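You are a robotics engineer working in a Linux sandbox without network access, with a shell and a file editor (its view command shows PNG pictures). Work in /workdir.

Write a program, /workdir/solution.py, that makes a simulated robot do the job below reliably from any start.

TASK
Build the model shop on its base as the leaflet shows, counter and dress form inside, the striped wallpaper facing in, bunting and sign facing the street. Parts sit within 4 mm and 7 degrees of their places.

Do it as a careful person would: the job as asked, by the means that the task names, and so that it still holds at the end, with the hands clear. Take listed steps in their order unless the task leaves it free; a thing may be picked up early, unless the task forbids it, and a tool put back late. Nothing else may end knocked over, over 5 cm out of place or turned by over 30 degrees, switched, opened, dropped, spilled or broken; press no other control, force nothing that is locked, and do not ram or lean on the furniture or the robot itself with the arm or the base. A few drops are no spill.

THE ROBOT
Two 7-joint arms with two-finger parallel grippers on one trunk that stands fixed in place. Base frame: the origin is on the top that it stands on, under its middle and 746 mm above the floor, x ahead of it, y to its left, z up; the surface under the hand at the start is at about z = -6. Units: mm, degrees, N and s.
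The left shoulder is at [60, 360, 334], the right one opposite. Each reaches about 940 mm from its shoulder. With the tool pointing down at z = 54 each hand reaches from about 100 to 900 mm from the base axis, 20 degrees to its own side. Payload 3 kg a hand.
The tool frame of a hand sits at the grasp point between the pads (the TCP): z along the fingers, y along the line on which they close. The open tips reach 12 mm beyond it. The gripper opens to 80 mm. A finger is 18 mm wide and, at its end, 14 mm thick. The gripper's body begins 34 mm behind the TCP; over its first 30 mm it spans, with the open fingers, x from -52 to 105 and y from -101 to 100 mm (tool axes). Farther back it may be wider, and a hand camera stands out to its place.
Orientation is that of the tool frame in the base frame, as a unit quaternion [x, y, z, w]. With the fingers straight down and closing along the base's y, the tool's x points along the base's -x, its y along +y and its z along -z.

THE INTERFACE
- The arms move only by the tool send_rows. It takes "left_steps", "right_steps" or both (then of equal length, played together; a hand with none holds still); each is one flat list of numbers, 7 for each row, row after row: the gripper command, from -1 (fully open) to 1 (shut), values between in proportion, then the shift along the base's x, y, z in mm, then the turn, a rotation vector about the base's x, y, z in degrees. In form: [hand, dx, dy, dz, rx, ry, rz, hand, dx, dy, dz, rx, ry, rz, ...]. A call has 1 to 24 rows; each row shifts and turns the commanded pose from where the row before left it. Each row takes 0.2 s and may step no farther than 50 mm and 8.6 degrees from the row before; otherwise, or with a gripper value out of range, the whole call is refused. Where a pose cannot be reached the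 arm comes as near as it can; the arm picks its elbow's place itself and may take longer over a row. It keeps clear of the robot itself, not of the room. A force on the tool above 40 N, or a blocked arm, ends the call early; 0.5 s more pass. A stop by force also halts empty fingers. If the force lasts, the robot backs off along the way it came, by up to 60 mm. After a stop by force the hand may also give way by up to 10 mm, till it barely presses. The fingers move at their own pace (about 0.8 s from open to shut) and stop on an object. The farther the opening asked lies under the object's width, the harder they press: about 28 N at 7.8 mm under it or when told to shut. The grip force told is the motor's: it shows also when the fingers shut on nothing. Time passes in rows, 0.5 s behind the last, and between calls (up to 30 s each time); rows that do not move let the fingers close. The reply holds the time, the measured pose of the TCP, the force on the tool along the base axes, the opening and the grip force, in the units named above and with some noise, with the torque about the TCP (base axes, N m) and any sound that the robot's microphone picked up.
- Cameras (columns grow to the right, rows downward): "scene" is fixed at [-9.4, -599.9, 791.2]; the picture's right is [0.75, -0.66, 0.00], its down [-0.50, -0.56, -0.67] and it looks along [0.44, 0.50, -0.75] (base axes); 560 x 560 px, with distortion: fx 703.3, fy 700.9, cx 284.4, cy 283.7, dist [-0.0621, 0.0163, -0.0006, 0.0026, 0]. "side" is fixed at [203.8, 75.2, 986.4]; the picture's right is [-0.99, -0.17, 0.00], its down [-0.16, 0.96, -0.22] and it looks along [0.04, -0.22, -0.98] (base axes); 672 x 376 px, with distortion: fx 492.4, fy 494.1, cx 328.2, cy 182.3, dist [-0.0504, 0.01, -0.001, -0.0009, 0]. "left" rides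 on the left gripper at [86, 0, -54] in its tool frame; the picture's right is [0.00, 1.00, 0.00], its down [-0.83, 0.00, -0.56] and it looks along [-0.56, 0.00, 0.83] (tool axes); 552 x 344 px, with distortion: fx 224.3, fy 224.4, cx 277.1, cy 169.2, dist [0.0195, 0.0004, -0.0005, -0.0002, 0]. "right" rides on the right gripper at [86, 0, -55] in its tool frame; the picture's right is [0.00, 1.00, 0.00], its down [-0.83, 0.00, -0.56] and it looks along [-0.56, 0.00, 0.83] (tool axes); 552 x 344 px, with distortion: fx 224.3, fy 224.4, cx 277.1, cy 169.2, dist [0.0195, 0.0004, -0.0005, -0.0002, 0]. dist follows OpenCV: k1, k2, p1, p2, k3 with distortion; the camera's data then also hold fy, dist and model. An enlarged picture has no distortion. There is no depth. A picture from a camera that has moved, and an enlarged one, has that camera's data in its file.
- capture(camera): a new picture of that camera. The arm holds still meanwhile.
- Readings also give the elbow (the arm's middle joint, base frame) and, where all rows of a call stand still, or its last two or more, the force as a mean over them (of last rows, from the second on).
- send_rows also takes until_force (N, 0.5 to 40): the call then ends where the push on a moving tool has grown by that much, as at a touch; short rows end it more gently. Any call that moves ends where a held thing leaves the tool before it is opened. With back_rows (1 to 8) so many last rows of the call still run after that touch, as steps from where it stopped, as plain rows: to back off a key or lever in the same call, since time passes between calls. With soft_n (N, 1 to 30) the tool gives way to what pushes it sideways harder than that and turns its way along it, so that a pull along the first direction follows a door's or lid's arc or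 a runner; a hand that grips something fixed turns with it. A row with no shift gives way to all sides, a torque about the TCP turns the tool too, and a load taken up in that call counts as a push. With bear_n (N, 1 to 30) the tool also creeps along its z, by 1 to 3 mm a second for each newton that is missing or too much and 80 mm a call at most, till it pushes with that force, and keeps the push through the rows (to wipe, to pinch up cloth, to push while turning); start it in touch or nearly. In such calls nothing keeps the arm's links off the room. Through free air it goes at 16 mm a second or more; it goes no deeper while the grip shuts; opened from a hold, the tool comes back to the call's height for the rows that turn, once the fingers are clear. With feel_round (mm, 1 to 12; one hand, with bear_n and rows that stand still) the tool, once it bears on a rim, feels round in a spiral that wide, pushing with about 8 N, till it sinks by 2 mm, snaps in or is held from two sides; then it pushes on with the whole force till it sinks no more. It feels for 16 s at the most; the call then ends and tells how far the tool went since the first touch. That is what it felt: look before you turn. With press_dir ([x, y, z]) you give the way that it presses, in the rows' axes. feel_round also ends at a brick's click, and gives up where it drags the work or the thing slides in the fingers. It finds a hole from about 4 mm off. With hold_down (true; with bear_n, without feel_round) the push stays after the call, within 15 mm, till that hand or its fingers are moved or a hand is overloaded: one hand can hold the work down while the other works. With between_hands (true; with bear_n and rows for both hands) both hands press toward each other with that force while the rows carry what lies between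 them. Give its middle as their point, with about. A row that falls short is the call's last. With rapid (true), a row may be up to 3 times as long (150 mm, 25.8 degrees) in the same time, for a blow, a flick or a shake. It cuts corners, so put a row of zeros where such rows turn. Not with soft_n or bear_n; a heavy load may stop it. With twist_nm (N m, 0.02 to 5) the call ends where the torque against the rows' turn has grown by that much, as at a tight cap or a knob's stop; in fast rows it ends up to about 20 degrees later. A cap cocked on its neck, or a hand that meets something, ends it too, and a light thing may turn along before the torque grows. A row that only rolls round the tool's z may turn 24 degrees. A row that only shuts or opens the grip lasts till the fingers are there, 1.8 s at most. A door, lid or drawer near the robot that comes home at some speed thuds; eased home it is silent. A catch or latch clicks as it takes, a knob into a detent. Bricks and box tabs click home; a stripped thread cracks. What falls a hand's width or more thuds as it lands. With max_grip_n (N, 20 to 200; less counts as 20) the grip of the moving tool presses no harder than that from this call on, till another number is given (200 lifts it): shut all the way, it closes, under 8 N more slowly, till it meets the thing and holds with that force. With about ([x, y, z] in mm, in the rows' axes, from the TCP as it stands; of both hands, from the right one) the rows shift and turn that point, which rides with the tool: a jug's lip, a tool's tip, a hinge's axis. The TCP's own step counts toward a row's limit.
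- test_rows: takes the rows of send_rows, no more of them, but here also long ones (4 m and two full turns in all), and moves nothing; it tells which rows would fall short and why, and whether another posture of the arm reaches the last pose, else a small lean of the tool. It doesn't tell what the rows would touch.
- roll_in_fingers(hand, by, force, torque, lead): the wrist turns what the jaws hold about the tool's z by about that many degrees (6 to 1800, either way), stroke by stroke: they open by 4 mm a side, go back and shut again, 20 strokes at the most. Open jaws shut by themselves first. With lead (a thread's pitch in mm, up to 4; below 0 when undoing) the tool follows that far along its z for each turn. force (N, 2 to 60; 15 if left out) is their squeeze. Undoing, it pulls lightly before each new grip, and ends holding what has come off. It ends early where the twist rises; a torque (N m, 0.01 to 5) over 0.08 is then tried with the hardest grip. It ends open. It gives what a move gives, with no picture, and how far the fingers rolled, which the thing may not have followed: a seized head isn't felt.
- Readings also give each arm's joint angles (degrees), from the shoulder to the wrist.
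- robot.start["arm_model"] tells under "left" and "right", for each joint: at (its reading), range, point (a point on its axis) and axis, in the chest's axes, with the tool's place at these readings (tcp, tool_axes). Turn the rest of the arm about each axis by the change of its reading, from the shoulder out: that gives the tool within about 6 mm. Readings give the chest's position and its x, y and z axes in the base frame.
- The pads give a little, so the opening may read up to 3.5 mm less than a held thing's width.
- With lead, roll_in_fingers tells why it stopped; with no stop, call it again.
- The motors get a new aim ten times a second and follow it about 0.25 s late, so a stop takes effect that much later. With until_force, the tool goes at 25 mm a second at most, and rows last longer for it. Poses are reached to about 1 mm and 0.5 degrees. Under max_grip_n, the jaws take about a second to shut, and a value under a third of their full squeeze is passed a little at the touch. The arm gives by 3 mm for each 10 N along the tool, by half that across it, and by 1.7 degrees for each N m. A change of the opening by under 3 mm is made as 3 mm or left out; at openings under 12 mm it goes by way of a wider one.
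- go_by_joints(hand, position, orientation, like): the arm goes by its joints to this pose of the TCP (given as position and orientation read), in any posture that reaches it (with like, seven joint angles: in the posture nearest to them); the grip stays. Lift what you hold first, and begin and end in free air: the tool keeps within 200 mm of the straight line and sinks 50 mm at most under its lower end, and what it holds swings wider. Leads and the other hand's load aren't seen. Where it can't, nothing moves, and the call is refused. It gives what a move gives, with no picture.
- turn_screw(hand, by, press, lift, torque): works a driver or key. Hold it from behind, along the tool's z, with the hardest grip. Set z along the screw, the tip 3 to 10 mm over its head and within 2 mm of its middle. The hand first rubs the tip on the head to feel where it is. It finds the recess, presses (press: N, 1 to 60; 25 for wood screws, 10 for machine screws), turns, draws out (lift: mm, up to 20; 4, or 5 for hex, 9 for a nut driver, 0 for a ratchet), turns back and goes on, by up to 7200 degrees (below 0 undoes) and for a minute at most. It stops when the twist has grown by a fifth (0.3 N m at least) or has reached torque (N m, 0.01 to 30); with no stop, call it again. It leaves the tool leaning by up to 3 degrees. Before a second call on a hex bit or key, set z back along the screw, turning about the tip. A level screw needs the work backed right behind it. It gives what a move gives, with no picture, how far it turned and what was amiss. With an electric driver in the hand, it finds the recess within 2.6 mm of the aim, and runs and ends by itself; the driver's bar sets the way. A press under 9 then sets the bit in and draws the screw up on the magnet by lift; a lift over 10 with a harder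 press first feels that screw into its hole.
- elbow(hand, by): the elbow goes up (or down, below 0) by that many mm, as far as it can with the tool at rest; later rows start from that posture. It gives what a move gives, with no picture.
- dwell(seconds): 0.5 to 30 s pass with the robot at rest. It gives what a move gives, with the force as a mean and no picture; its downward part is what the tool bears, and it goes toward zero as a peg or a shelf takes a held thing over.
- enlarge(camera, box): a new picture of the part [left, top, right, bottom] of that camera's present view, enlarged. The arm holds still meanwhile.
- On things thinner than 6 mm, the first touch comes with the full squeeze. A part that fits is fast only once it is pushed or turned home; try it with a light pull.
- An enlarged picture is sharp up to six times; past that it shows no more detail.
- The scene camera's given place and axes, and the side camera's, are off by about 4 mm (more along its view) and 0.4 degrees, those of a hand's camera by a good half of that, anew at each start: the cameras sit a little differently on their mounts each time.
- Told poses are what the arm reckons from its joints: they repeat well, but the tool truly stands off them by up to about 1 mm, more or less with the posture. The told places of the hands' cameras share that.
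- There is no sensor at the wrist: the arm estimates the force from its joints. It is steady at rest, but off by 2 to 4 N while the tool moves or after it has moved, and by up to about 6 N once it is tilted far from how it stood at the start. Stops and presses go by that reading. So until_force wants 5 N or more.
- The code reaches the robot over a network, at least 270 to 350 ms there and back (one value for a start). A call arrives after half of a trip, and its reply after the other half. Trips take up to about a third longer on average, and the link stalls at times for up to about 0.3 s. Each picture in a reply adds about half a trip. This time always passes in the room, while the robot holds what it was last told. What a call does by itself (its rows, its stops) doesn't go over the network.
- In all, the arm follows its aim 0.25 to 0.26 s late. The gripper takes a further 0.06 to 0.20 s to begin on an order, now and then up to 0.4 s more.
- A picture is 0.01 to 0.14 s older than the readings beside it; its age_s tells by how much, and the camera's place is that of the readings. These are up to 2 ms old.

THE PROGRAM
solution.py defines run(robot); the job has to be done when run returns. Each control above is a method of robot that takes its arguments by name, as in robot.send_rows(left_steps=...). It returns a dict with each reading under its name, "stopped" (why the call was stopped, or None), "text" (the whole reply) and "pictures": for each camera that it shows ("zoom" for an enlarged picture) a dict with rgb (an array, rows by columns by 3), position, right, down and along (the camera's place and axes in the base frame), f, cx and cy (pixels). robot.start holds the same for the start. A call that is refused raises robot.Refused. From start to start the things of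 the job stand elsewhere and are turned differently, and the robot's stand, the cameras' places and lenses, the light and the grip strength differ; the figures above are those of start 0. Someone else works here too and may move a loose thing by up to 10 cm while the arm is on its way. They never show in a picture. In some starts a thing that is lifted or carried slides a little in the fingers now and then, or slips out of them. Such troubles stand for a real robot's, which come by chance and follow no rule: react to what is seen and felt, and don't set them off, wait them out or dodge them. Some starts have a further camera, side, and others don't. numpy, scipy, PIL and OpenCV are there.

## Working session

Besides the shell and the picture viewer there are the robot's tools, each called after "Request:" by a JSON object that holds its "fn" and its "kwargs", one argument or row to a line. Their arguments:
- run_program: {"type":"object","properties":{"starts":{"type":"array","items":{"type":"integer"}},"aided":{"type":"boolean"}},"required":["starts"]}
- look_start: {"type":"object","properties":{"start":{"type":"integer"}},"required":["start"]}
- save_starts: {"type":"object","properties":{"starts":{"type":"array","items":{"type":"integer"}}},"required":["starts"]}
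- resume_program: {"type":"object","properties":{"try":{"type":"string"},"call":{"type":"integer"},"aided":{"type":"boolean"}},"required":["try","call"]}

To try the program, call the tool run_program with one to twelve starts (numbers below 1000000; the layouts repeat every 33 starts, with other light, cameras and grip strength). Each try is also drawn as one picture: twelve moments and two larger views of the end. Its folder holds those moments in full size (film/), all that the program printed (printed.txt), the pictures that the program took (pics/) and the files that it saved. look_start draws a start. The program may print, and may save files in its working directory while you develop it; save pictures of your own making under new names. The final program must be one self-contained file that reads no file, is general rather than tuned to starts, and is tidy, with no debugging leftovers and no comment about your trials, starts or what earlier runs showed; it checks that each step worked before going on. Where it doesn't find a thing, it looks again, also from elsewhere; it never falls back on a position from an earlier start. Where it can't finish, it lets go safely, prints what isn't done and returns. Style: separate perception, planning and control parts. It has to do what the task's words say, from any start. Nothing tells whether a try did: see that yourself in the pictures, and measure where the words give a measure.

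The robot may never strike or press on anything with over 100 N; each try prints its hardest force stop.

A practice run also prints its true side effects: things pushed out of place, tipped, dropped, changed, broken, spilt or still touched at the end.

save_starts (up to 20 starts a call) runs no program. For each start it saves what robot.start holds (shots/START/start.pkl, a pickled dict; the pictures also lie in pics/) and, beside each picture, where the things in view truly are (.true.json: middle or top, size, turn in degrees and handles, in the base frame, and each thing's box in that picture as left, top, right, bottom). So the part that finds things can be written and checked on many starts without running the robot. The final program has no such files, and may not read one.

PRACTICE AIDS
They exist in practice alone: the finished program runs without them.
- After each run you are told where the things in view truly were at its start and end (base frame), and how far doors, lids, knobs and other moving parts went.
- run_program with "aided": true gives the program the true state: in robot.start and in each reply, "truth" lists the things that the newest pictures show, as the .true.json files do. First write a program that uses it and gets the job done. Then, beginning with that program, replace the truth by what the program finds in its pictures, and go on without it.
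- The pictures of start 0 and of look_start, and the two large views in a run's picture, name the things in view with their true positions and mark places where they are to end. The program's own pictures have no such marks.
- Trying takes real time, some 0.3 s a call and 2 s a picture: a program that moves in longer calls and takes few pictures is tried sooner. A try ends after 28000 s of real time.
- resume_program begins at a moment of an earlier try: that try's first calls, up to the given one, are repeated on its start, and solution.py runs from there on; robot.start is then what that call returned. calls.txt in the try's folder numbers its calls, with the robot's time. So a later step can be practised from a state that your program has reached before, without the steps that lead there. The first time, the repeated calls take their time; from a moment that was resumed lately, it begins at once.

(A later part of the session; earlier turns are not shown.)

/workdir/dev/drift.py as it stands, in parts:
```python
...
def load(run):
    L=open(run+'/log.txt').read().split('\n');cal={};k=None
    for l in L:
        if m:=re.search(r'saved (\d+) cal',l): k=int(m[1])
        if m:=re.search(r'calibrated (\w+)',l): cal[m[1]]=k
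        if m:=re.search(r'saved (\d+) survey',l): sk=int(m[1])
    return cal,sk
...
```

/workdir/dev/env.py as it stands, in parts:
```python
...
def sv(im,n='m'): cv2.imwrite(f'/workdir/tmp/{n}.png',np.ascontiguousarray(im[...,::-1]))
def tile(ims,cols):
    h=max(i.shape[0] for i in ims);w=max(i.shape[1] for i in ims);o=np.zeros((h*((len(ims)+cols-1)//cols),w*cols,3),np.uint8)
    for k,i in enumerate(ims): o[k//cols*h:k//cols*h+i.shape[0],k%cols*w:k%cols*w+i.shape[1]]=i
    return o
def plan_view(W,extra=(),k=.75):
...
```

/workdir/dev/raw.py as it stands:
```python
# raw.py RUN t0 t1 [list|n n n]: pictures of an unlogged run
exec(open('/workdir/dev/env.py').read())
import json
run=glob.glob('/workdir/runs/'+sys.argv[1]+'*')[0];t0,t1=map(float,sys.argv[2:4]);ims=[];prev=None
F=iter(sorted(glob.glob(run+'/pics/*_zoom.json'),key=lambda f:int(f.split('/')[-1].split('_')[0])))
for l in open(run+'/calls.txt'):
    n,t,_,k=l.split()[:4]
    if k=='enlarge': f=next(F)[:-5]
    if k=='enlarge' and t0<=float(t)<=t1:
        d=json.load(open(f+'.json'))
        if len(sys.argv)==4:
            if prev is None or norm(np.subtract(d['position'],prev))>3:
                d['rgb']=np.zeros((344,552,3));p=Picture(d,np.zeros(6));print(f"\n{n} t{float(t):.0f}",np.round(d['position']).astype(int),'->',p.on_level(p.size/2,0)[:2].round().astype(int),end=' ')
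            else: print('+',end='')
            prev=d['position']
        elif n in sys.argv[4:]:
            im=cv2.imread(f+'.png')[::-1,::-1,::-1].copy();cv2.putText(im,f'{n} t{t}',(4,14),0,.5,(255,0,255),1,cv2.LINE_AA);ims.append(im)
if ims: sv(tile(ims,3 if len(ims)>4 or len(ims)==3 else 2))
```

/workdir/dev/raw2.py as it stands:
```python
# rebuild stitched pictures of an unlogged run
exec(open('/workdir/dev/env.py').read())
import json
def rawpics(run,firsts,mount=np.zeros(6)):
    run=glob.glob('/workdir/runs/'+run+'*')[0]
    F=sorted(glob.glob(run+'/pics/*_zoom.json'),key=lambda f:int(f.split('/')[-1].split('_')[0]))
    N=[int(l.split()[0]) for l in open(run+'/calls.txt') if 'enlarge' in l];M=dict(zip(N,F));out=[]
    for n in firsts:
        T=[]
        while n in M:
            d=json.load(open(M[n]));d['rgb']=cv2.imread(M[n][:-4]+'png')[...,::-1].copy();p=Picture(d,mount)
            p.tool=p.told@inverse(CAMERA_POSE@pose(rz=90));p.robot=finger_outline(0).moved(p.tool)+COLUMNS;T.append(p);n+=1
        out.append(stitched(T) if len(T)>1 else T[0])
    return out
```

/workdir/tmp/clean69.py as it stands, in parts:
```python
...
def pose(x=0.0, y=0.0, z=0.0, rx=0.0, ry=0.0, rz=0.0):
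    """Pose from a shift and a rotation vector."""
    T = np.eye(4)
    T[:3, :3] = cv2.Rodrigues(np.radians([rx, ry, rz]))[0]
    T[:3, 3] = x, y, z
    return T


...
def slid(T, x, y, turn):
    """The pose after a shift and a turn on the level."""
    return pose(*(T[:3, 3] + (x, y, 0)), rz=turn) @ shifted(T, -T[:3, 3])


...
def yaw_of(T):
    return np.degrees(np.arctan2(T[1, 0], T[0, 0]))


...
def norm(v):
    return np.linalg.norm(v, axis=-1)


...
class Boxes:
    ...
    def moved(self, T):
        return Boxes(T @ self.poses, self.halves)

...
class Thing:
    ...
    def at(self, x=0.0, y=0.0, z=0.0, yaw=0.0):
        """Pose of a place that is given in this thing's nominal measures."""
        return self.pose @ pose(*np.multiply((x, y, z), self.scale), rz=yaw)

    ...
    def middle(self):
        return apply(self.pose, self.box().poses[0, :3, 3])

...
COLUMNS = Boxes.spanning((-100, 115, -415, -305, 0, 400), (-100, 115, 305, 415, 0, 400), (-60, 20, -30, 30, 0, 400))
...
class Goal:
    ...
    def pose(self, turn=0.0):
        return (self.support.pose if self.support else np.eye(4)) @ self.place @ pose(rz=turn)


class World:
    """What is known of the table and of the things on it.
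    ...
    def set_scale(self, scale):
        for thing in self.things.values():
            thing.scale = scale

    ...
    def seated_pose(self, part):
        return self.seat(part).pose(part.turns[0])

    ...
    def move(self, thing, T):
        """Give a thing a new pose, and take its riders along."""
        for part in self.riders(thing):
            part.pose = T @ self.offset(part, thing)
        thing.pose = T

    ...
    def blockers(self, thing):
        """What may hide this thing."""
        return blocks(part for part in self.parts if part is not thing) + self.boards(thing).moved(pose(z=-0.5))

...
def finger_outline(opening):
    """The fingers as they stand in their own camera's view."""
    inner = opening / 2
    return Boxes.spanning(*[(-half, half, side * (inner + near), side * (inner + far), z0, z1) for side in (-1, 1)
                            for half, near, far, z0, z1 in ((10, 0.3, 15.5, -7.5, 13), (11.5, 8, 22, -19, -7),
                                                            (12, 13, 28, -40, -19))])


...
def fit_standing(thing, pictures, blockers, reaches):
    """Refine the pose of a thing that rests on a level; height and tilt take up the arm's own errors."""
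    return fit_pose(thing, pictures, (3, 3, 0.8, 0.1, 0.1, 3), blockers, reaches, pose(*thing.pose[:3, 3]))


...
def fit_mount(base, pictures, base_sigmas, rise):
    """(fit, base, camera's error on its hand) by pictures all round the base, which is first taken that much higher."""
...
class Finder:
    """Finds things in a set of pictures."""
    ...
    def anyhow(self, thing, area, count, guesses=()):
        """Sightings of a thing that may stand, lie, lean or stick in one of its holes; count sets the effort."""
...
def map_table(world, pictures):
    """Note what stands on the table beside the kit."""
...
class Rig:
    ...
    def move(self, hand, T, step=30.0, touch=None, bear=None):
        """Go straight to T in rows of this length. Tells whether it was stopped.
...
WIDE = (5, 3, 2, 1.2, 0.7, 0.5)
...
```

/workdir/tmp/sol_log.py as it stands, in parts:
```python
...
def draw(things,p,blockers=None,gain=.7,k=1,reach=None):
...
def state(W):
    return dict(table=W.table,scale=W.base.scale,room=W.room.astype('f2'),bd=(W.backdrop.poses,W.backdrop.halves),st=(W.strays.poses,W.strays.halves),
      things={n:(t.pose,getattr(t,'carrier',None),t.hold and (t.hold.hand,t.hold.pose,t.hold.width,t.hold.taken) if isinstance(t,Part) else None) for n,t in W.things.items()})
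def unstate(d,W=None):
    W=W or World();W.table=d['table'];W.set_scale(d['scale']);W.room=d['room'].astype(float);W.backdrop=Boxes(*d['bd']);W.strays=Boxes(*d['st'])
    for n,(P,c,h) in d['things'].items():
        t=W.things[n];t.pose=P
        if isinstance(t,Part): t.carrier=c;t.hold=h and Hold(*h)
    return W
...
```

View /workdir/tmp/m1.png

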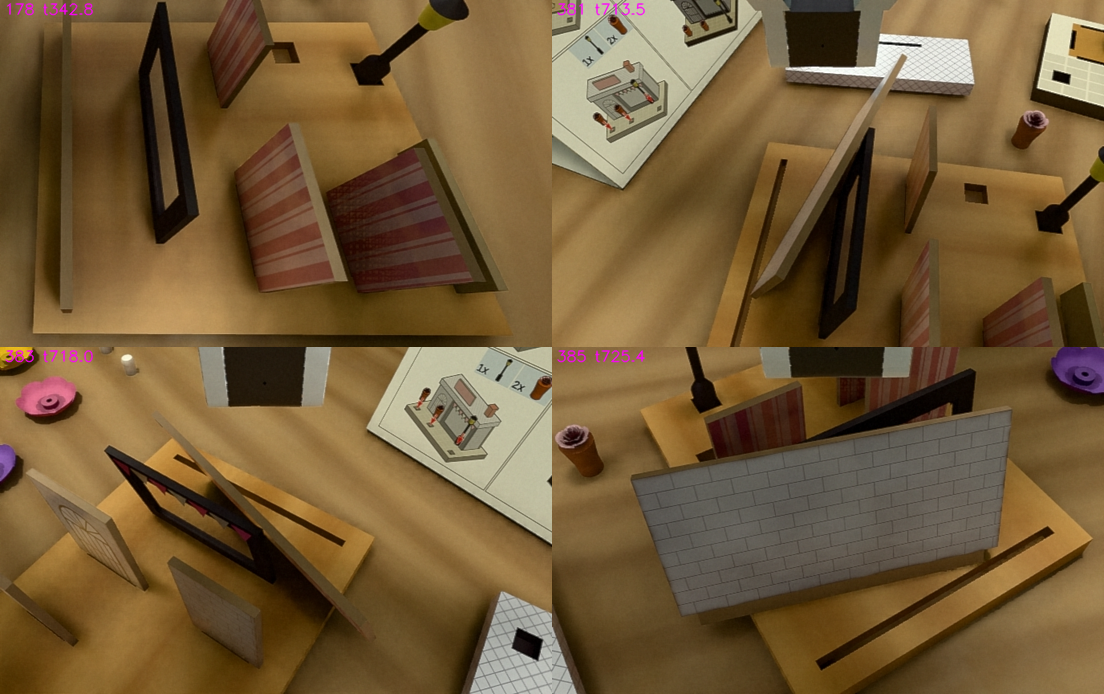

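```bash
cd /workdir && python3 dev/raw.py 069_start231 0 200 | head -40; cat dev/tw.py dev/truths.py dev/lib.py; cat dev/src/32_edges.py dev/src/30_picture.py
```

```text
5 t7 [301  71 428] -> [  96 -264] ++++++++
15 t14 [ 331 -168  427] -> [ 128 -503] ++++++++
27 t26 [ 380 -330  430] -> [ 174 -666] ++++++++
37 t35 [ 271 -589  430] -> [ -39 -838] ++++++++
48 t69 [ 255 -138  160] -> [ 229 -172] 
51 t75 [299  27 183] -> [ 214 -159] 
54 t82 [ 190 -182  301] -> [ 210 -179] 
56 t85 [ 196 -187  190] -> [ 205 -180] 
58 t88 [ 212 -194  171] -> [ 209 -183] 
60 t93 [ 384 -182  139] -> [ 250 -189] 
65 t106 [ 281 -112  261] -> [ 223 -173] 
67 t108 [211 -20 240] -> [ 213 -172] 
69 t111 [ 190 -173  298] -> [ 205 -181] 
71 t114 [ 103 -130  147] -> [ 167 -185] 
73 t119 [ 209 -192  169] -> [ 207 -184] 
75 t123 [ 294 -268  182] -> [ 241 -197] 
80 t163 [ 427 -176  210] -> [ 367 -308] 
82 t166 [ 298 -298  240] -> [ 376 -299] 
84 t171 [ 425 -421  209] -> [ 366 -290] # development only: fill a World from the truth
def fill_world(W,T,leaf_x=None):
    by={}
    for t in T: by.setdefault(t['name'],[]).append(t)
    b=by['shop base'][0]; s=b['size'][0]/190; W.set_scale(s); W.table=b['foot_top_z'][0]
    P=lambda t,z=None: pose(t['centre'][0],t['centre'][1],W.table if z is None else z,rz=t['yaw'])
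    W.base.pose=P(b,W.table+14*s)
    lw=by['long shop wall'][0]; W.rack.pose=P(lw,W.table+14*s)@pose(0,-90*s,0)
    for n,m in {'stand':'dress form stand','counter':'shop counter','roof':'shop roof','chimney':'chimney','dress form':'dress form'}.items():
        if m in by: W.things[n].pose=P(by[m][0])
    for n,t in zip(['left pot','middle pot'],by.get('rose pot',[])): W.things[n].pose=P(t)
    for p in W.parts:
        if p.berth: p.pose=W.rack.at(*p.berth);p.carrier='rack'
    l=by.get('shop leaflet')
    if l:
        l=l[0]; F=pose(l['centre'][0],l['centre'][1],W.table,rz=l['yaw']+90)@pose(-l['size'][1]/2)
    else: F=pose(leaf_x,-200,W.table)
    W.backdrop=Boxes.spanning((0,200,-1500,1500,-30,305)).moved(F@pose(ry=31))+backdrop([])
import pickle
def keep(name,p,png=True):
    if png: cv2.imwrite(name+'.png',p.rgb[::-1,::-1,::-1])
    pickle.dump({k:v for k,v in p.__dict__.items() if k in('tool','mount','rgb','focal','centre','size','told')}|{'rb':(p.robot.poses.astype('f'),p.robot.halves)},open(name+'.pkl','wb'))
def fetch(f):
    p=Picture.__new__(Picture);p.__dict__.update(pickle.load(open(f,'rb')));return fix(p)
def fix(p):
    p.robot=Boxes(*p.rb) if hasattr(p,'rb') else finger_outline(p.opening).moved(p.tool)+COLUMNS;return p
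def say(rig,h,tag=''):
    r=rig.reply;print(tag,'t',r['time'],h,r[h+'_position'],'F',r[h+'_contact_force'],'T',r[h+'_wrist_torque'],'w',r[h+'_width'],r[h+'_gripper_force'],r['stopped'],[l for l in r['text'].split('\n') if not l.startswith(('left_','right_','chest','time','left joints','right joints','truth'))])
def draw(things,p,blockers=None,gain=.7,k=1,reach=None):
    im=(255*(p.rgb/255)**gain).astype(np.uint8)
    if k!=1: im=cv2.resize(im,None,fx=k,fy=k,interpolation=cv2.INTER_CUBIC)
    for t in things:
        e=visible_edges(t,p,blockers)
        if not len(e): continue
        u,n,d=normals_in_picture(t,p,e);f,_,w,_=match_edges(t,p,e,.5)
        good=w*(np.abs(dot(f-u,n))/d<2.5*np.hypot(.11,.4/d))
        for a,g in zip(u,good): cv2.circle(im,tuple(int(round(x)) for x in ((a+.5)*k-.5)*16),int(1.1*16),(0,255,0) if g>.5 else (0,255,255) if g>0 else (255,0,0),-1,cv2.LINE_AA,4)
    return im[::-1,::-1]
class Spy:
    """logs refusals and gathers the truth"""
    def __init__(s,robot): s.r=robot;s.seen={};s.start=robot.start;s.Refused=robot.Refused;s.last={};s.note(robot.start)
    def note(s,r):
        for t in r.get('truth',[]): s.seen[t['name'],tuple(t['centre'])]=t
        if r.get('truth'):
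            s.last=r['truth'];A=LOG.setdefault('all',{})
            for n in {t['name'] for t in s.last}:
                new=[t for t in s.last if t['name']==n];old=[k for k in A if k[0]==n]
                if len(new)<len(old): old=[min(old,key=lambda k:norm(np.subtract(k[1],t['centre']))) for t in new]
                for k in set(old): del A[k]
                for t in new: A[n,tuple(t['centre'])]=t
            LOG['truth']=list(A.values())
    def __getattr__(s,k):
        f=getattr(s.r,k)
        def g(**a):
            try: r=f(**a)
            except s.Refused as e: note('REFUSED',k,{x:np.round(v,1).tolist() if isinstance(v,list) else v for x,v in a.items()},e);raise
            if k in('enlarge','capture'): s.note(r)
            LOG['t']=r.get('time',LOG['t'])
            if k in('send_rows','go_by_joints'):
                x=[l for l in r['text'].split('\n') if l and not l.startswith(('left_','right_','chest','time','left joints','right joints','truth'))]
                if r['stopped'] or any('ound' in l for l in x): note('  REPLY',k,[l[:36] if 'as much as was asked' in l else l for l in x])
            if k=='go_by_joints':
                e=np.abs(np.array(r[a['hand']+'_joint angles'])-a['like']).max()
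                if e>6 or r['stopped']: note('GO off',e,r['stopped'],np.round(a['like']),r[a['hand']+'_joint angles'])
            if k=='send_rows' and 'out of reach' in r['text']: note('SHORT',[l for l in r['text'].split('\n') if 'out of reach' in l])
            return r
        return g
np.set_printoptions(suppress=True,precision=2,linewidth=200)
LOG={'n':0,'t':0,'f':None,'pics':True,'all':{}}
def note(*a):
    if LOG['f'] is None: LOG['f']=open('log.txt','w')
    print(f"{LOG['t']:6.0f}",*[round(float(x),3) if isinstance(x,(float,np.floating)) else x for x in a],file=LOG['f'],flush=True)
def shot(thing,p,blockers,fit):
    LOG['n']+=1;name=f"{LOG['n']:03d}_{thing.name.replace(' ','_')}"
    note('  fit',name,f'{fit.worst_share:.2f}/{sum(map(len,fit.met))}',fit.values,'true-est',truth_miss(thing,p))
    d={k:v for k,v in p.__dict__.items() if k in('tool','mount','focal','centre','size','told')}|{'rb':(p.robot.poses.astype('f'),p.robot.halves)}
    if not hasattr(p,'file'): p.file=name+'.jpg';cv2.imwrite(p.file,p.rgb[::-1,::-1,::-1],[cv2.IMWRITE_JPEG_QUALITY,96,cv2.IMWRITE_JPEG_SAMPLING_FACTOR,cv2.IMWRITE_JPEG_SAMPLING_FACTOR_444])
    pickle.dump((name,p.file,d,thing.name,thing.pose,thing.scale,None if blockers is None else (blockers.poses,blockers.halves)),open('shots.pkl','ab'))
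def shots(run):
    f=open(run+'/shots.pkl','rb');out={};W=World()
    while True:
        try: name,file,d,n,P,s,b=pickle.load(f)
        except EOFError: return out
        p=Picture.__new__(Picture);p.__dict__.update(d);fix(p);p.rgb=np.ascontiguousarray(cv2.imread(run+'/'+file)[::-1,::-1,::-1]);p.file=file
        import copy;t=copy.copy(W.things[n]);t.pose=P;t.scale=s;out[int(name[:3])]=(t,p,None if b is None else Boxes(*b))

NAMES={'stand':'dress form stand','counter':'shop counter','roof':'shop roof','chimney':'chimney','dress form':'dress form','base':'shop base','rack':'wall rack','long wall':'long shop wall','left wall':'short shop wall','right wall':'short shop wall','window':'window panel','gate':'gate panel','sign':'shop sign','lamp':'street lamp','left pot':'rose pot','middle pot':'rose pot'}
def truth_miss(thing,p):
    c=thing.at(z=(thing.shape.top+thing.shape.bottom)/2)[:3,3];T=[t for t in LOG.get('truth',[]) if t['name']==NAMES[thing.name]]
    if not T: return ''
    t=min(T,key=lambda t:norm(t['centre']-c));d=(t['centre']-c)
    return f"{d.round(1)} tilt {t['tilt']}"+(f" !!! tool {(d@p.tool[:3,:3]).round(1)}" if norm(d)>3 else '')
def slim(p):
    return {k:v for k,v in p.__dict__.items() if k in('tool','mount','focal','centre','size','told')}|{'rb':(p.robot.poses.astype('f'),p.robot.halves),'jpg':cv2.imencode('.jpg',p.rgb,[cv2.IMWRITE_JPEG_QUALITY,97,cv2.IMWRITE_JPEG_SAMPLING_FACTOR,cv2.IMWRITE_JPEG_SAMPLING_FACTOR_444])[1]}
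def unslim(d):
    p=Picture.__new__(Picture);p.__dict__.update(d);p.rgb=cv2.imdecode(d['jpg'],1);return fix(p)
def state(W):
    return dict(table=W.table,scale=W.base.scale,room=W.room.astype('f2'),bd=(W.backdrop.poses,W.backdrop.halves),st=(W.strays.poses,W.strays.halves),
      things={n:(t.pose,getattr(t,'carrier',None),t.hold and (t.hold.hand,t.hold.pose,t.hold.width,t.hold.taken) if isinstance(t,Part) else None) for n,t in W.things.items()})
def unstate(d,W=None):
    W=W or World();W.table=d['table'];W.set_scale(d['scale']);W.room=d['room'].astype(float);W.backdrop=Boxes(*d['bd']);W.strays=Boxes(*d['st'])
    for n,(P,c,h) in d['things'].items():
        t=W.things[n];t.pose=P
        if isinstance(t,Part): t.carrier=c;t.hold=h and Hold(*h)
    return W
def HOOK(kind,*a):
    if kind=='carry': return DROP(*a)
    eyes,pics,*more=a;LOG['k']=LOG.get('k',0)+1;note('  saved',LOG['k'],kind)
    pickle.dump(dict(kind=kind,world=state(eyes.world),pics=[slim(p) for p in pics],name=more and more[0].name,area=more and more[1],truth=list(LOG['all'].values())),open(f"look{LOG['k']:02d}.pkl",'wb'))
def DROP(*a): pass
def look(f):
    d=pickle.load(open(f,'rb'));W=unstate(d['world']);return W,[unslim(p) for p in d['pics']],d['name'] and W.things[d['name']],d
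def report(b,robot):
    W=b.world
    if not robot.start.get('truth'): return
    try:
        b.hands.withdraw();b.mover.park('right');robot.seen.clear()
        for hd in (90,-90):
            b.eyes.aim('left',W.base.at(z=30)[:3,3],(yaw_of(W.base.pose)+hd,0,300));keep(f'end{hd}',b.rig.look('left',W.base.corners(60)))
    except Trouble as e: note('report',e)
    T=list(robot.seen.values());t=[t for t in T if t['name']=='shop base'][0];s=W.base.scale
    B=pose(*t['centre'],rz=t['yaw'])@pose(z=7*s);V=World();V.set_scale(s);V.base.pose=B;bad=[]
    for p in V.parts:
        p.pose=V.seated_pose(p);c=p.at(z=p.shape.top/2)[:3,3];C=[t for t in T if t['name']==NAMES[p.name]]
        if not C: note('END',p.name,'unseen');continue
        t=min(C,key=lambda t:norm(t['centre']-c));d=(t['centre']-c)@B[:3,:3];dy=min(abs(wrap(t['yaw']-yaw_of(B)-a)) for a in p.turns)*(not p.shape.round)
        note('END',p.name,d.round(1),t['tilt'],dy)
        if norm(d)>2.6 or t['tilt']>4 or dy>4: bad.append((p.name,d.round(1).tolist(),t['tilt'],round(dy)))
    print('BAD',bad[:2],len(bad))
def EXPERIMENT(*a): pass
import json,glob,pickle,numpy as np
def truth(s):
    T={}
    for c in ['scene','side','left','right']:
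        try: d=json.load(open(f'/workdir/shots/{s}/pics/000_{c}.true.json'))
        except Exception: continue
        for t in d['things']:
            T[(t['name'],tuple(t['centre']))]=t
    return list(T.values())
if __name__=='__main__':
    for s in range(33):
        d=pickle.load(open(f'/workdir/shots/{s}/start.pkl','rb'))
        print('---',s,list(d['pictures']),d['left_position'],d['right_position'],d['pictures']['scene']['position'],d['pictures'].get('side',{}).get('position'))
        if s<6:
          for t in truth(s): print('   ',t['name'],t['centre'],t['size'],t['yaw'],t['tilt'],t['foot_top_z'],{k:v for k,v in t.items() if k not in('name','centre','size','yaw','tilt','foot_top_z','box')})
import glob
def source(pats=('*',)):
    fs=sorted(set(f for p in pats for f in glob.glob(f'/workdir/dev/src/{p}.py')))
    return ''.join(open(f).read() for f in fs)
# =============================================================================
# Perception: fitting the kit's shapes to the edges in pictures
# =============================================================================

HOLE_PLAY = 0.2
PAD_MIDDLE = 4.0


@dataclass
class Edges:
    """Points on a shape's edges. faces are the two normals there; dark points into a hole."""
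    points: np.ndarray
    along: np.ndarray
    faces: np.ndarray
    dark: np.ndarray

    def __getitem__(self, chosen):
        return Edges(self.points[chosen], self.along[chosen], self.faces[chosen], self.dark[chosen])

    def __len__(self):
        return len(self.points)


def side_faces(shape):
    low, high = shape.rings[:-1], shape.rings[1:]
    return unit(np.cross(np.roll(low, -1, 1) - low, high - low))


@cache
def edges_of(shape):
    rings, sides = shape.rings, side_faces(shape)
    cap = np.tile(UP, (1, rings.shape[1], 1))
    faces = np.concatenate([-cap, sides, cap])
    none = np.zeros(3)
    lines = [(*line, none) for group in ((rings, np.roll(rings, -1, 1), faces[:-1], faces[1:]),
                                         (rings[:-1], rings[1:], sides, np.roll(sides, 1, 1)))
             for line in zip(*(part.reshape(-1, 3) for part in group))]
    for x, y, length, width in shape.holes:
        corners = (x, y, shape.top) + np.array([(1, 1, 0), (-1, 1, 0), (-1, -1, 0), (1, -1, 0)]) * (
            length / 2 + HOLE_PLAY, width / 2 + HOLE_PLAY, 0)
        lines += [(a, b, UP, UP, np.cross(UP, unit(b - a))) for a, b in zip(corners, np.roll(corners, -1, 0))]
    samples = []
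    for a, b, first, second, dark in lines:
        length = norm(b - a)
        count = int(np.ceil(length / 2 if length < 4 else np.sqrt(length) * 1.5))
        samples += [(a + (b - a) * (k + 1) / (count + 1), unit(b - a), (first, second), dark) for k in range(count)]
    return Edges(*map(np.array, zip(*samples)))


def hides_itself(shape, eye, points):
    """Which points on the shape it hides from the eye, both in its own frame."""
    hidden = np.zeros(len(points), bool)
    starts = points + 0.4 * unit(eye - points)
    for low, high, sides in zip(shape.rings[:-1], shape.rings[1:], side_faces(shape)):
        if high[0, 2] > low[0, 2]:
            normals = np.vstack([sides, -UP, UP])
            outside = starts @ normals.T - np.r_[dot(sides, low), -low[0, 2], high[0, 2]] + 0.1
            closing = (starts - eye) @ normals.T
            with np.errstate(divide="ignore", invalid="ignore"):
                crossing = outside / closing
            enter = np.where(closing > 0, crossing, 0).max(1)
            hidden |= np.maximum(enter, 0) < np.where(closing < 0, crossing, 1).min(1)
    return hidden


def edges_facing(shape, eye):
    """The outline, the creases and the holes of a shape as an eye in its frame sees them."""
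    edges = edges_of(shape)
    facing = dot(edges.faces, unit(eye - edges.points)[:, None])
    sharp = (dot(edges.faces[:, 0], edges.faces[:, 1]) < 0.6) | edges.dark.any(1)
    edges = edges[(facing.max(1) > 0) & ((facing.min(1) <= 0) | sharp & (facing.min(1) > 0.1))]
    return edges[~hides_itself(shape, eye, edges.points)]


def visible_edges(thing, picture, blockers=None):
    """The edges of a thing that a picture shows."""
    eye = picture.camera[:3, 3]
    edges = edges_facing(thing.shape, apply(inverse(thing.pose), eye) / thing.scale)
    points = apply(thing.pose, edges.points * thing.scale)
    seen = picture.inside(picture.project(points), 4) & ((points - eye) @ picture.camera[:3, 2] > 20)
    seen[seen] = ~picture.robot.hide(eye, points[seen])
    if blockers is not None:
        seen[seen] = ~blockers.hide(eye, points[seen], 0.8)
    return edges[seen]


def finger_outline(opening):
    """The fingers as they stand in their own camera's view."""
    inner = opening / 2
    return Boxes.spanning(*[(-half, half, side * (inner + near), side * (inner + far), z0, z1) for side in (-1, 1)
                            for half, near, far, z0, z1 in ((10, 0.3, 15.5, -7.5, 13), (11.5, 8, 22, -19, -7),
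                                                            (12, 13, 28, -40, -19))])


def normals_in_picture(thing, picture, edges):
    """Pixels of the edges, unit normals there (into the hole, at a hole's rim), and pixels for each mm."""
    def pixels(points):
        return picture.project(apply(thing.pose, points * thing.scale))

    at = pixels(edges.points)
    normals = unit(pixels(edges.points + edges.along) - at)[:, ::-1] * (1, -1)
    normals *= np.where(dot(pixels(edges.points + edges.dark) - at, normals) < 0, -1, 1)[:, None]
    depth = (apply(thing.pose, edges.points * thing.scale) - picture.camera[:3, 3]) @ picture.camera[:3, 2]
    return at, normals, picture.focal / depth


def edge_profiles(picture, pixels, normals, dark, reach):
    """Offsets across the edges, in pixels, and how strong an edge there is at each."""
    offsets = np.arange(-np.ceil(reach) - 2, np.ceil(reach) + 2.1, 0.5)
    lines = pixels[:, None] + offsets[:, None] * normals[:, None]
    sideways = (normals[:, ::-1] * (1, -1))[:, None]
    light = np.mean([picture.sample(picture.light, lines + k * sideways) for k in (-3, -1.5, 0, 1.5, 3)], 0)
    slope = ndimage.gaussian_filter1d(light, 2.0, axis=1, order=1) / (light.mean(1, keepdims=True) + 0.02) * 5
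    strength = np.where(dark[:, None], np.maximum(-slope.mean(-1), 0), norm(slope) / np.sqrt(3))
    return offsets, strength


def match_edges(thing, picture, edges, reach):
    """Look up to reach mm across each edge for it: pixels found, normals, weights, and pixels for each mm."""
    pixels, normals, density = normals_in_picture(thing, picture, edges)
    span = np.maximum(reach * density, 2.5)
    offsets, strength = edge_profiles(picture, pixels, normals, edges.dark.any(1), span.max())
    before, here, after = strength[:, :-2], strength[:, 1:-1], strength[:, 2:]
    away = offsets[1:-1] / span[:, None]
    merit = np.sqrt(here) * np.exp(-away ** 2) * ((here >= before) & (here > after) & (np.abs(away) <= 1))
    pick = np.arange(len(edges)), merit.argmax(1)
    before, here, after = before[pick], here[pick], after[pick]
    offset = offsets[1:-1][pick[1]] + 0.25 * (before - after) / np.minimum(before - 2 * here + after, -1e-6)
    weights = np.clip((here - 0.04) / 0.16, 0, 1) * (merit[pick] > 0)
    return pixels + np.clip(offset, -span, span)[:, None] * normals, normals, weights, density


@dataclass
class Fit:
    """met tells, for each view and each point on its edges, whether the picture has an edge there."""
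    values: np.ndarray
    met: list

    @property
    def share(self):
        return sum(map(sum, self.met)) / (sum(map(len, self.met)) + 15)

    @property
    def support(self):
        """How many more points are met than missed."""
        return sum((2 * met - 1).sum() for met in self.met)

    @property
    def worst_share(self):
        return min((met.mean() for met in self.met if len(met) > 20), default=1.0)


def fit_edges(views, place, sigmas, reaches):
    """Find the values that lay things' edges on those of the pictures.

    views: (thing, picture, blockers); place(values) sets poses, scales or mounts; sigmas: how well the
    values, which begin at 0, are known before.
    """
    values, sigmas = np.zeros(len(sigmas)), np.asarray(sigmas, float)
    for reach in reaches:
        place(values)
        matches = []
        for thing, picture, blockers in views:
            edges = visible_edges(thing, picture, blockers)
            if len(edges):
                matches.append((thing, picture, edges.points, *match_edges(thing, picture, edges, reach)))
        if not matches:
            return Fit(values, [])
        found = np.concatenate([match[5] for match in matches])
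        noise = np.concatenate([np.hypot(0.12 * reach + 0.05, 0.4 / match[6]) for match in matches])

        def misses(trial):
            place(trial)
            return np.concatenate([
                dot(picture.project(apply(thing.pose, points * thing.scale)) - pixels, normals) / density
                for thing, picture, points, pixels, normals, _, density in matches]) / noise

        miss = misses(values)
        slopes = np.array([misses(values + step) - miss for step in np.diag(sigmas) * 1e-3]).T * 1e3
        change = np.zeros(len(values))
        for _ in range(6):
            weighted = slopes.T * found / (1 + ((miss + slopes @ change) / 2) ** 2) ** 2 / 3
            information = weighted @ slopes + np.eye(len(values))
            change = -np.linalg.solve(information, weighted @ miss + values / sigmas)
        values = values + change * sigmas
    met = found * (np.abs(misses(values)) < 2.5)
    return Fit(values, np.split(met, np.cumsum([len(match[5]) for match in matches])[:-1]))


def fit_pose(thing, pictures, sigmas, blockers, reaches, frame, shake=0.0):
    """Refine a thing's pose.

    sigmas: x, y, z, rx, ry, rz in the frame; shake: how far off the places of the pictures but the first may be.
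    """
    start = inverse(frame) @ thing.pose
    spin = start[:3, 2] * thing.shape.round
    shaken = [(picture, picture.told) for picture in pictures[1:] if shake]

    def place(values):
        thing.pose = frame @ pose(*values[:3], *(values[3:6] - spin * (spin @ values[3:6]))) @ start
        for (picture, told), error in zip(shaken, values[6:].reshape(-1, 3)):
            picture.told = shifted(told, error)

    sigmas = np.r_[np.maximum(sigmas, 1e-4), np.full(3 * len(shaken), shake)]
    fit = fit_edges([(thing, picture, blockers) for picture in pictures], place, sigmas, reaches)
    for picture, told in shaken:
        picture.told = told
    return fit


def fit_standing(thing, pictures, blockers, reaches):
    """Refine the pose of a thing that rests on a level; height and tilt take up the arm's own errors."""
    return fit_pose(thing, pictures, (3, 3, 0.8, 0.1, 0.1, 3), blockers, reaches, pose(*thing.pose[:3, 3]))


def fit_held(part, tool, pictures, sigmas, blockers, reaches, sags=(0,), swings=(0,)):
    """Refine the pose of a held part, which may have sagged and swung between the pads, and rolled if it is round."""
    pads = tool @ pose(z=PAD_MIDDLE, ry=np.degrees(np.arctan2(tool[2, 0], tool[2, 2])))
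    deepest = min(tool_gap(blockers, part.box(), part.pose), 0) - 2
    slips = [pose(z=-sag, ry=swing) for sag, swing in itertools.product(sags, swings)]
    slips += [pose(rx=roll) for roll in (-6, 6, -13, 13) if part.shape.round]
    guesses, found = [pads @ slip @ inverse(pads) @ part.pose for slip in slips] + [tool @ part.hold.first], []
    for part.pose in guesses:
        loose = (0, 0, 1.5 * bool(found), 2.0 * part.shape.round, 0, 0)
        fit = fit_pose(part, pictures, np.maximum(sigmas, loose), blockers, reaches, pads, shake=0.5)
        if not found or tool_gap(blockers, part.box(), part.pose) > deepest:
            found.append((fit.support - 12 * bool(found), fit, part.pose))
    _, fit, part.pose = max(found, key=first)
    if fit is not found[0][1]: note("SAG", found[0][0], fit.support)  #DBG
    return fit


def fit_mount(base, pictures, base_sigmas, rise):
    """(fit, base, camera's error on its hand) by pictures all round the base, which is first taken that much higher."""
    twin, start, mount = copy.copy(base), shifted(base.pose, rise * UP), np.zeros(6)
    views = [(twin, copy.copy(picture), None) for picture in pictures]

    def place(values):
        twin.pose, twin.scale, mount[:] = start @ pose(*values[:6]), base.scale * (1 + values[6]), values[7:13]
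        for (_, view, _), picture, error in zip(views, pictures, values[13:].reshape(-1, 6)):
            view.told, view.mount = picture.told @ pose(*error), mount

    sigmas = base_sigmas + [2] * 3 + [0.25] * 3 + ([0.3] * 3 + [0.06] * 3) * len(pictures)
    return fit_edges(views, place, sigmas, (7, 4, 2.5, 1.5, 0.8, 0.5)), twin, mount

# =============================================================================
# Perception: pictures
# =============================================================================

class Picture:
    """A picture of a hand's camera.

    mount: the camera's error on the hand, which calibration fills in.
    tool: the pose of that hand; robot: blocks for the parts of the robot that may stand in the view.
    """

    def __init__(self, data, mount):
        self.mount, self.tool, self.robot = mount, None, None
        self.rgb = np.asarray(data["rgb"], np.uint8)
        self.focal, self.centre = data["f"], np.array([data["cx"], data["cy"]])
        self.size = np.array(self.rgb.shape[1::-1])
        self.told = np.eye(4)
        self.told[:3, :3] = Rotation.from_matrix(np.c_[data["right"], data["down"], data["along"]]).as_matrix()
        self.told[:3, 3] = data["position"]

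    @property
    def camera(self):
        return self.told @ pose(*self.mount)

    @cached_property
    def light(self):
        """Linear in the light that fell, so that blurred edges lie where they should."""
        return (self.rgb.astype(np.float32) / 255) ** 2.2

    def smooth_light(self):
        return cv2.GaussianBlur(self.light, (0, 0), 1.0)

    def slopes(self):
        """For each colour, by what share the light grows from row to row and from column to column."""
        return (np.gradient(np.log(colour + 0.02)) for colour in cv2.split(self.smooth_light()))

    def pixels(self, seen):
        """Pixels of points that are given in the camera's frame."""
        return self.centre + self.focal * seen[..., :2] / np.maximum(seen[..., 2:], 1.0)

    def project(self, points):
        return self.pixels(apply(inverse(self.camera), points))

    def inside(self, pixels, border=0.0):
        return ((pixels > border) & (pixels < self.size - 1 - border)).all(-1)

    def on_level(self, pixels, z):
        """Where the rays through these pixels meet the level z."""
        camera = self.camera
        flat = (np.asarray(pixels, float) - self.centre) / self.focal
        rays = np.concatenate([flat, np.ones_like(flat[..., :1])], -1) @ camera[:3, :3].T
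        return camera[:3, 3] + rays * (z - camera[2, 3]) / np.minimum(rays[..., 2:], -1e-3)

    def sample(self, image, pixels):
        rows = pixels.reshape(-1, pixels.shape[-2], 2).astype(np.float32)
        values = cv2.remap(image, rows[..., 0], rows[..., 1], cv2.INTER_LINEAR, borderMode=cv2.BORDER_REPLICATE)
        return values.reshape(pixels.shape[:-1] + image.shape[2:])
```

```bash
cd /workdir && cat dev/bench2.py dev/bench.sh dev/cases.py; nproc; free -g; cat dev/src/36_table.py
```

```text
# surveys and upright close looks
exec(open('/workdir/dev/env.py').read())
cv2.setNumThreads(1);k=int(sys.argv[1]);note=lambda *a:None
for f in sorted(glob.glob('/workdir/runs/03[35]_*/look*.pkl')+glob.glob('/workdir/runs/036_start2[47]/look03.pkl'))[k::2]:
    W,P,th,d=look(f);LOG['truth']=d['truth'];tag=f.split('/')[-2]+f[-6:-4]
    if d['kind']=='close':
        m,T=Finder(W,P).anyhow(th,d['area'],60000)[0];e=truth_miss(replace(th,pose=T),P[0])
        if m<.88 or '!' in e: print(tag,th.name,round(m,2),e)
    if d['kind']=='survey':
        V=World();V.set_scale(W.base.scale);V.table=W.table;V.base.pose=W.base.pose;F=Finder(V,P);o=[]
        for t in sorted(V.things.values(),key=lambda t:-norm(t.shape.half)):
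            if t.pose is None:
                S=F.upright(t,TABLE);a,b,*_=[*map(first,S),0,0];V.move(t,S[0][1]);bad='!' in truth_miss(t,P[0])
                if a<.8 or bad or (b>a-.2 and t.name!='left pot'): o.append(f'{t.name} {a:.2f}/{b:.2f}'+'!'*bad)
        if o: print(tag,o)
cd /workdir;export OMP_NUM_THREADS=1 OPENBLAS_NUM_THREADS=1;(python3 dev/bench.py $1 0 2 & python3 dev/bench.py $1 1 2; wait)
sort tmp/bench_$1_?.txt | awk '{n++;t+=$9;m+=($6-$7>0.4?0.4:$6-$7);if($5>0||$8>3)print}END{print n,"cases; time",t/n,"margin",m/n}'
# lists the saved wide searches that have a truth
exec(open('/workdir/dev/env.py').read())
out=[]
for f in sorted(glob.glob('/workdir/runs/*/look*.pkl')):
    try: d=pickle.load(open(f,'rb'))
    except Exception as e: continue
    if d.get('kind')!='wide' or not d.get('truth') or len(d['pics'])<2: continue
    try: W=unstate(d['world'])
    except Exception as e: continue
    T=[t for t in d['truth'] if t['name']==NAMES[d['name']]];a=d['area']
    others=[p.middle for p in W.parts if p.name!=d['name'] and NAMES[p.name]==NAMES[d['name']] and p.pose is not None]
    T=[t for t in T if all(norm(t['centre']-o)>6 for o in others)]
    if len(T)!=1: continue
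    t=T[0];inside=((t['centre'][:2]>a[0])&(t['centre'][:2]<a[1])).all()
    key=(f.split('/')[-2],d['name'],tuple(np.round(np.array(t['centre'])/8)))
    if inside and key not in [o[0] for o in out]: out.append((key,f,t['centre'],t['tilt']))
pickle.dump(out,open('/workdir/dev/cases.pkl','wb'))
import collections;print(len(out),collections.Counter((o[0][1],o[3]>3) for o in out))
2
               total        used        free      shared  buff/cache   available
Mem:               3           0           3           0           0           3
Swap:              0           0           0

# =============================================================================
# Perception: the table
# =============================================================================

CENTRAL = norm(CELLS[..., :2] - WORK_MIDDLE) < 220
KNOT = 0.028


def seen_cells(view, level):
    """The pixels of the CELLS in a picture, which of the cells it shows, and which of those are free of edges."""
    pixels = view.picture.project(CELLS + level * UP)
    edges = view.picture.sample(view.field(2.0), pixels)
    shown = view.picture.inside(pixels) & (edges[..., 2] > 0.99)
    return pixels, shown, shown & (norm(edges[..., :2]) < 0.2)


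def covered_cells(evidence, level):
    """Which of the CELLS show something else than the bare wooden top, in all pictures that show them.

    Edges alone may be the wood's grain, and count only where they join a patch of another colour.
    """
    seen = wooden = bare = False
    for view in evidence:
        pixels, shown, smooth = seen_cells(view, level)
        shade = np.log(view.picture.sample(view.picture.smooth_light(), pixels) + 0.01)
        tint = shade - shade.mean(-1, keepdims=True)
        wood = np.median(tint[shown & CENTRAL], 0)
        depth = tint @ wood / (wood @ wood)
        alike = shown & (depth > 0.55) & (depth < 1.7) & (unit(tint) @ unit(wood) > 0.94)
        seen, wooden, bare = seen | shown, wooden | alike, bare | alike & smooth
    covered = ndimage.grey_closing(ndimage.grey_opening(np.uint8(seen & ~bare), 2), 3)
    covered = ndimage.binary_propagation(ndimage.grey_opening(np.uint8(seen & ~wooden), 2), mask=covered)
    covered = covered[tuple(ndimage.distance_transform_edt(~seen, return_distances=False, return_indices=True))]
    pieces = ndimage.label(1 - ndimage.grey_closing(np.uint8(covered), 3))[0]
    return pieces != np.bincount(pieces[pieces > 0]).argmax()


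def next_top(evidence, level, covered):
    """Which of the covered CELLS show the plain top of the next table, from the near side up to an edge."""
    _, shown, smooth = map(np.array, zip(*(seen_cells(view, level) for view in evidence)))
    plain = ndimage.binary_opening(covered & shown.any(0) & (smooth == shown).all(0), np.ones((2, 2)))
    return ndimage.binary_propagation(plain & (CELLS[..., 0] < NEAREST_LEAFLET - 50), mask=plain)


def knottiness(view):
    """For each pixel, by what share the light changes over a mm, in the direction in which it changes least."""
    slopes = [down - 1j * right for down, right in view.picture.slopes()]
    directed, total = sum(slope ** 2 for slope in slopes), sum(np.abs(slope) ** 2 for slope in slopes)
    field = np.dstack([directed.real, directed.imag, total]).astype(np.float32) * view.open[..., None] / 3
    field = cv2.GaussianBlur(field, (0, 0), 3 * view.density)
    return np.sqrt(np.maximum(field[..., 2] - norm(field[..., :2]), 0)) * np.float32(view.density)


def knotted_cells(evidence, level):
    """Which of the CELLS show edges in all directions, as small things do even if they have the wood's colour."""
    knots = np.inf
    for view in evidence:
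        picture = view.picture
        pixels = picture.project(CELLS + (level + 5) * UP)
        shown = picture.inside(pixels) & (picture.sample(view.open, pixels) > 0.99)
        knotty = picture.sample(knottiness(view), pixels)
        knots = np.minimum(knots, np.where(shown, knotty - np.median(knotty[shown & CENTRAL]), np.inf))
    knots[np.isinf(knots)] = 0
    return ndimage.binary_fill_holes(ndimage.binary_dilation(knots > 3 * KNOT, iterations=5, mask=knots > KNOT))


def stray_blocks(covered, level):
    """Blocks for the things that stand by themselves on the bare top."""
    islands = [CELLS[island] for island in ndimage.find_objects(ndimage.label(covered)[0])]
    return Boxes.spanning(*[(*cells[[0, -1], 0, 0], *cells[0, [0, -1], 1], level, level + STRAY_HEIGHT)
                            for cells in islands if 2 < min(cells.shape[:2]) and max(cells.shape[:2]) < 20])


def leaflet_bands(covered):
    """(x of the foot, from y, to y) of what stands along the far side of the table."""
    xs, ys = CELLS[:, 0, 0], CELLS[0, :, 1]
    feet = np.where(covered, 0, xs[:, None]).max(0).clip(NEAREST_LEAFLET, 640)
    feet = (ndimage.median_filter(feet, 11).reshape(-1, 6).min(1) + 10) // 10 * 10
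    runs = [(x, [y for _, y in run]) for x, run in itertools.groupby(zip(feet.repeat(6), ys), first)]
    beyond = [(NEAREST_LEAFLET, -1500, ys[0]), (NEAREST_LEAFLET, ys[-1], 1500)]
    return [(x, run[0], run[-1] + CELL) for x, run in runs] + beyond


def map_table(world, pictures):
    """Note what stands on the table beside the kit."""
    known = world.others() + ROBOT_FEET
    known = Boxes(known.poses, known.halves + 3)
    evidence = [Evidence(picture, world.table, known) for picture in pictures]
    covered = covered_cells(evidence, world.table)
    knotted = ndimage.grey_opening(np.uint8(knotted_cells(evidence, world.table) & ~covered), 2) > 0
    world.backdrop = backdrop(leaflet_bands(covered & ~next_top(evidence, world.table, covered)))
    world.strays = stray_blocks(covered, world.table) + stray_blocks(knotted, world.table)
    world.room = ndimage.distance_transform_edt(~covered & ~knotted) * CELL
```

```bash
cd /workdir && cat dev/bench.py; cat > tmp/r231.py <<'E'
exec(open('/workdir/dev/raw2.py').read())
note=lambda *a:None
R='069_start231'
W=World();W.set_scale(1.0);W.base.pose=pose(209,-181,9,rz=176);M={}
for hand,F in (('right',[48,51,54,56,58,60]),('left',[65,67,69,71,73,75])):
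    P=rawpics(R,F)
    for p in P: p.robot=finger_outline(80).moved(p.tool)+COLUMNS
    fit,tw,m=fit_mount(W.base,P,[4,4,6,.1,.1,2,.03] if not M else [1,1,.5,.1,.1,.5,.003],0);M[hand]=m.copy();W.base.pose=tw.pose;W.set_scale(tw.scale);print(hand,fit.share,tw.scale,m)
s=W.base.scale;W.table=W.base.at(z=-14)[2,3]
W.move(W.rack,pose(480,95,W.table+14*s,rz=-78)@pose(0,-90*s,0))
p=rawpics(R,[178],M['left']);f=fit_standing(tw:=copy.copy(W.rack),p,W.blockers(W.rack),WIDE);print(f.share,f.values);W.move(W.rack,slid(W.rack.pose,*f.values[[0,1,5]]))
for n,(x,y,a) in {'roof':(458,-117,14),'chimney':(400,-410,180),'left pot':(320,-71,0),'middle pot':(369,-298,0),'counter':(185,16,-26),'stand':(351,-349,0),'dress form':(481,-227,0)}.items(): W.things[n].pose=pose(x,y,W.table,rz=a)
P=rawpics(R,[5,15],M['left'])+rawpics(R,[27,37],M['right'])
for p in P: p.robot=finger_outline(80).moved(p.tool)+COLUMNS
map_table(W,P)
for n in ('counter','stand','dress form'): t=W.things[n];t.pose=W.seated_pose(t);t.carrier=t.support
W.things['long wall'].carrier=None
pickle.dump((state(W),M),open('/workdir/tmp/w231.pkl','wb'))
sv(plan_view(W))
E
python3 tmp/r231.py
```

```text
# python3 dev/bench.py tag k n : finder on saved wide searches
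exec(open('/workdir/dev/env.py').read())
cv2.setNumThreads(1)
tag,k,n=sys.argv[1],int(sys.argv[2]),int(sys.argv[3]);C=[c for c in pickle.load(open('/workdir/dev/cases.pkl','rb')) if c[0][1] not in('base','rack') and (c[3]>3 or c[0][1] in('long wall','gate','lamp','left wall','right wall','sign','window','roof'))]
o=open(f'/workdir/tmp/bench_{tag}_{k}.txt','w')
for key,f,c,tilt in C[k::n]:
    W,P,th,d=look(f);t=time.time();S=Finder(W,P).anyhow(th,d['area']);vis=[];rank=9;true=0;false=0;err=99
    for m,T in S:
        mid=replace(th,pose=T).middle;e=norm(mid-c)
        if e<12 and not true: true=m;rank=len(vis);err=e
        if e>=20: false=max(false,m)
        if all(norm(mid-v)>15 for v in vis): vis.append(mid)
    print(key[0],f[-6:-4],key[1].replace(' ','_'),tilt,rank,f'{true:.2f} {false:.2f} {err:.1f} {time.time()-t:.0f}',file=o,flush=True)
right 0.9881529698178148 1.0698452937409122 [-1.18  1.17 -1.91  0.27  0.01 -0.01]
left 0.9641590311602923 1.0695598427476842 [-1.99 -0.26  0.33 -0.2   0.26  0.08]
0.8427519473858467 [-0.19 -0.25  0.1  -0.04 -0.07 -0.59]
```

View /workdir/tmp/m.png

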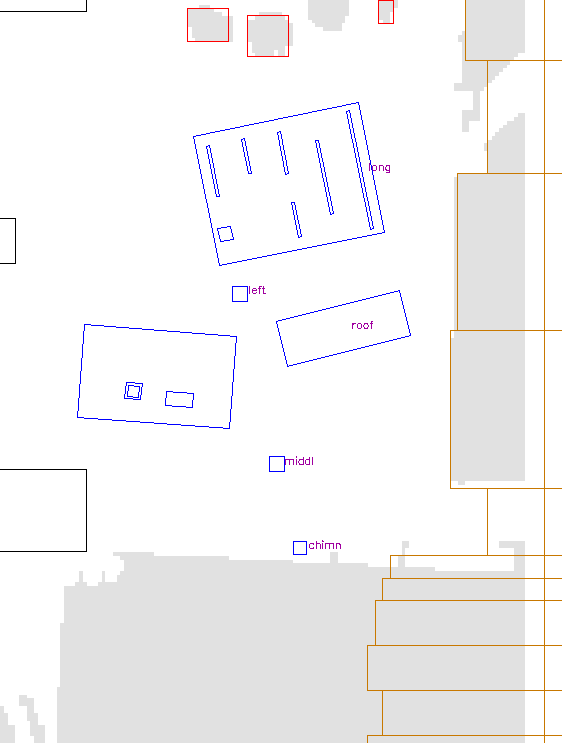

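```bash
cd /workdir && cat > tmp/r231b.py <<'E'
exec(open('/workdir/dev/raw2.py').read())
note=lambda *a:None
R='069_start231';d,M=pickle.load(open('/workdir/tmp/w231.pkl','rb'));W=unstate(d);th=W.things['long wall']
def pics(F):
    P=rawpics(R,F,M['left'])
    return P
ims=[]
for F,area,n in (([196,203,210],th.middle[:2]+np.array([[-140],[140]]),270000),([350,359,372],th.middle[:2]+np.array([[-140],[140]]),270000),([381,383,385],np.array([455,50])+np.array([[-15],[15]]),60000)):
    P=pics(F);t=time.time();S=Finder(W,P).anyhow(th,area,n);print(F,round(time.time()-t))
    seen=[]
    for m,T in S:
        tw=replace(th,pose=T)
        if len(seen)<7 and all(norm(tw.middle-x)>8 for x in seen): seen.append(tw.middle);print(f'  {m:.2f}',tw.middle.round(),round(tw.tilt),round(yaw_of(T)))
    ims+=[cv2.resize(draw([replace(th,pose=S[0][1])],p,W.blockers(th)),(440,300),interpolation=cv2.INTER_AREA) for p in P]
sv(tile(ims,3))
E
python3 tmp/r231b.py
```

```text
[196, 203, 210] 17
  0.83 [592. -46.  54.] 164 90
  0.80 [594. -67.  47.] 164 89
  0.78 [597. -36.  41.] 17 89
  0.73 [597. -56.  40.] 17 89
  0.71 [593. -34.  52.] 164 -91
  0.67 [608. -53.  36.] 0 -91
  0.67 [600. -25.  31.] 18 89
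[350, 359, 372] 17
  0.88 [450.  50.  49.] 17 -96
  0.76 [619.  -4.  36.] 19 88
  0.71 [620.  11.  36.] 21 89
  0.69 [591. -34.  94.] 86 -156
  0.63 [605. -28.  37.] 6 89
  0.58 [608. -42.  36.] 0 -91
  0.57 [638.   4.   2.] 95 -91
[381, 383, 385] 6
  0.69 [450.  50.  50.] 17 84
  0.59 [451.  63.  51.] 18 -96
  0.49 [438.  66. 125.] 0 84
  0.49 [436.  41. 125.] 0 -96
  0.46 [479.  50.  44.] 26 -97
  0.45 [478.  39.  47.] 28 -96
  0.44 [480.  85.  52.] 2 -78
```

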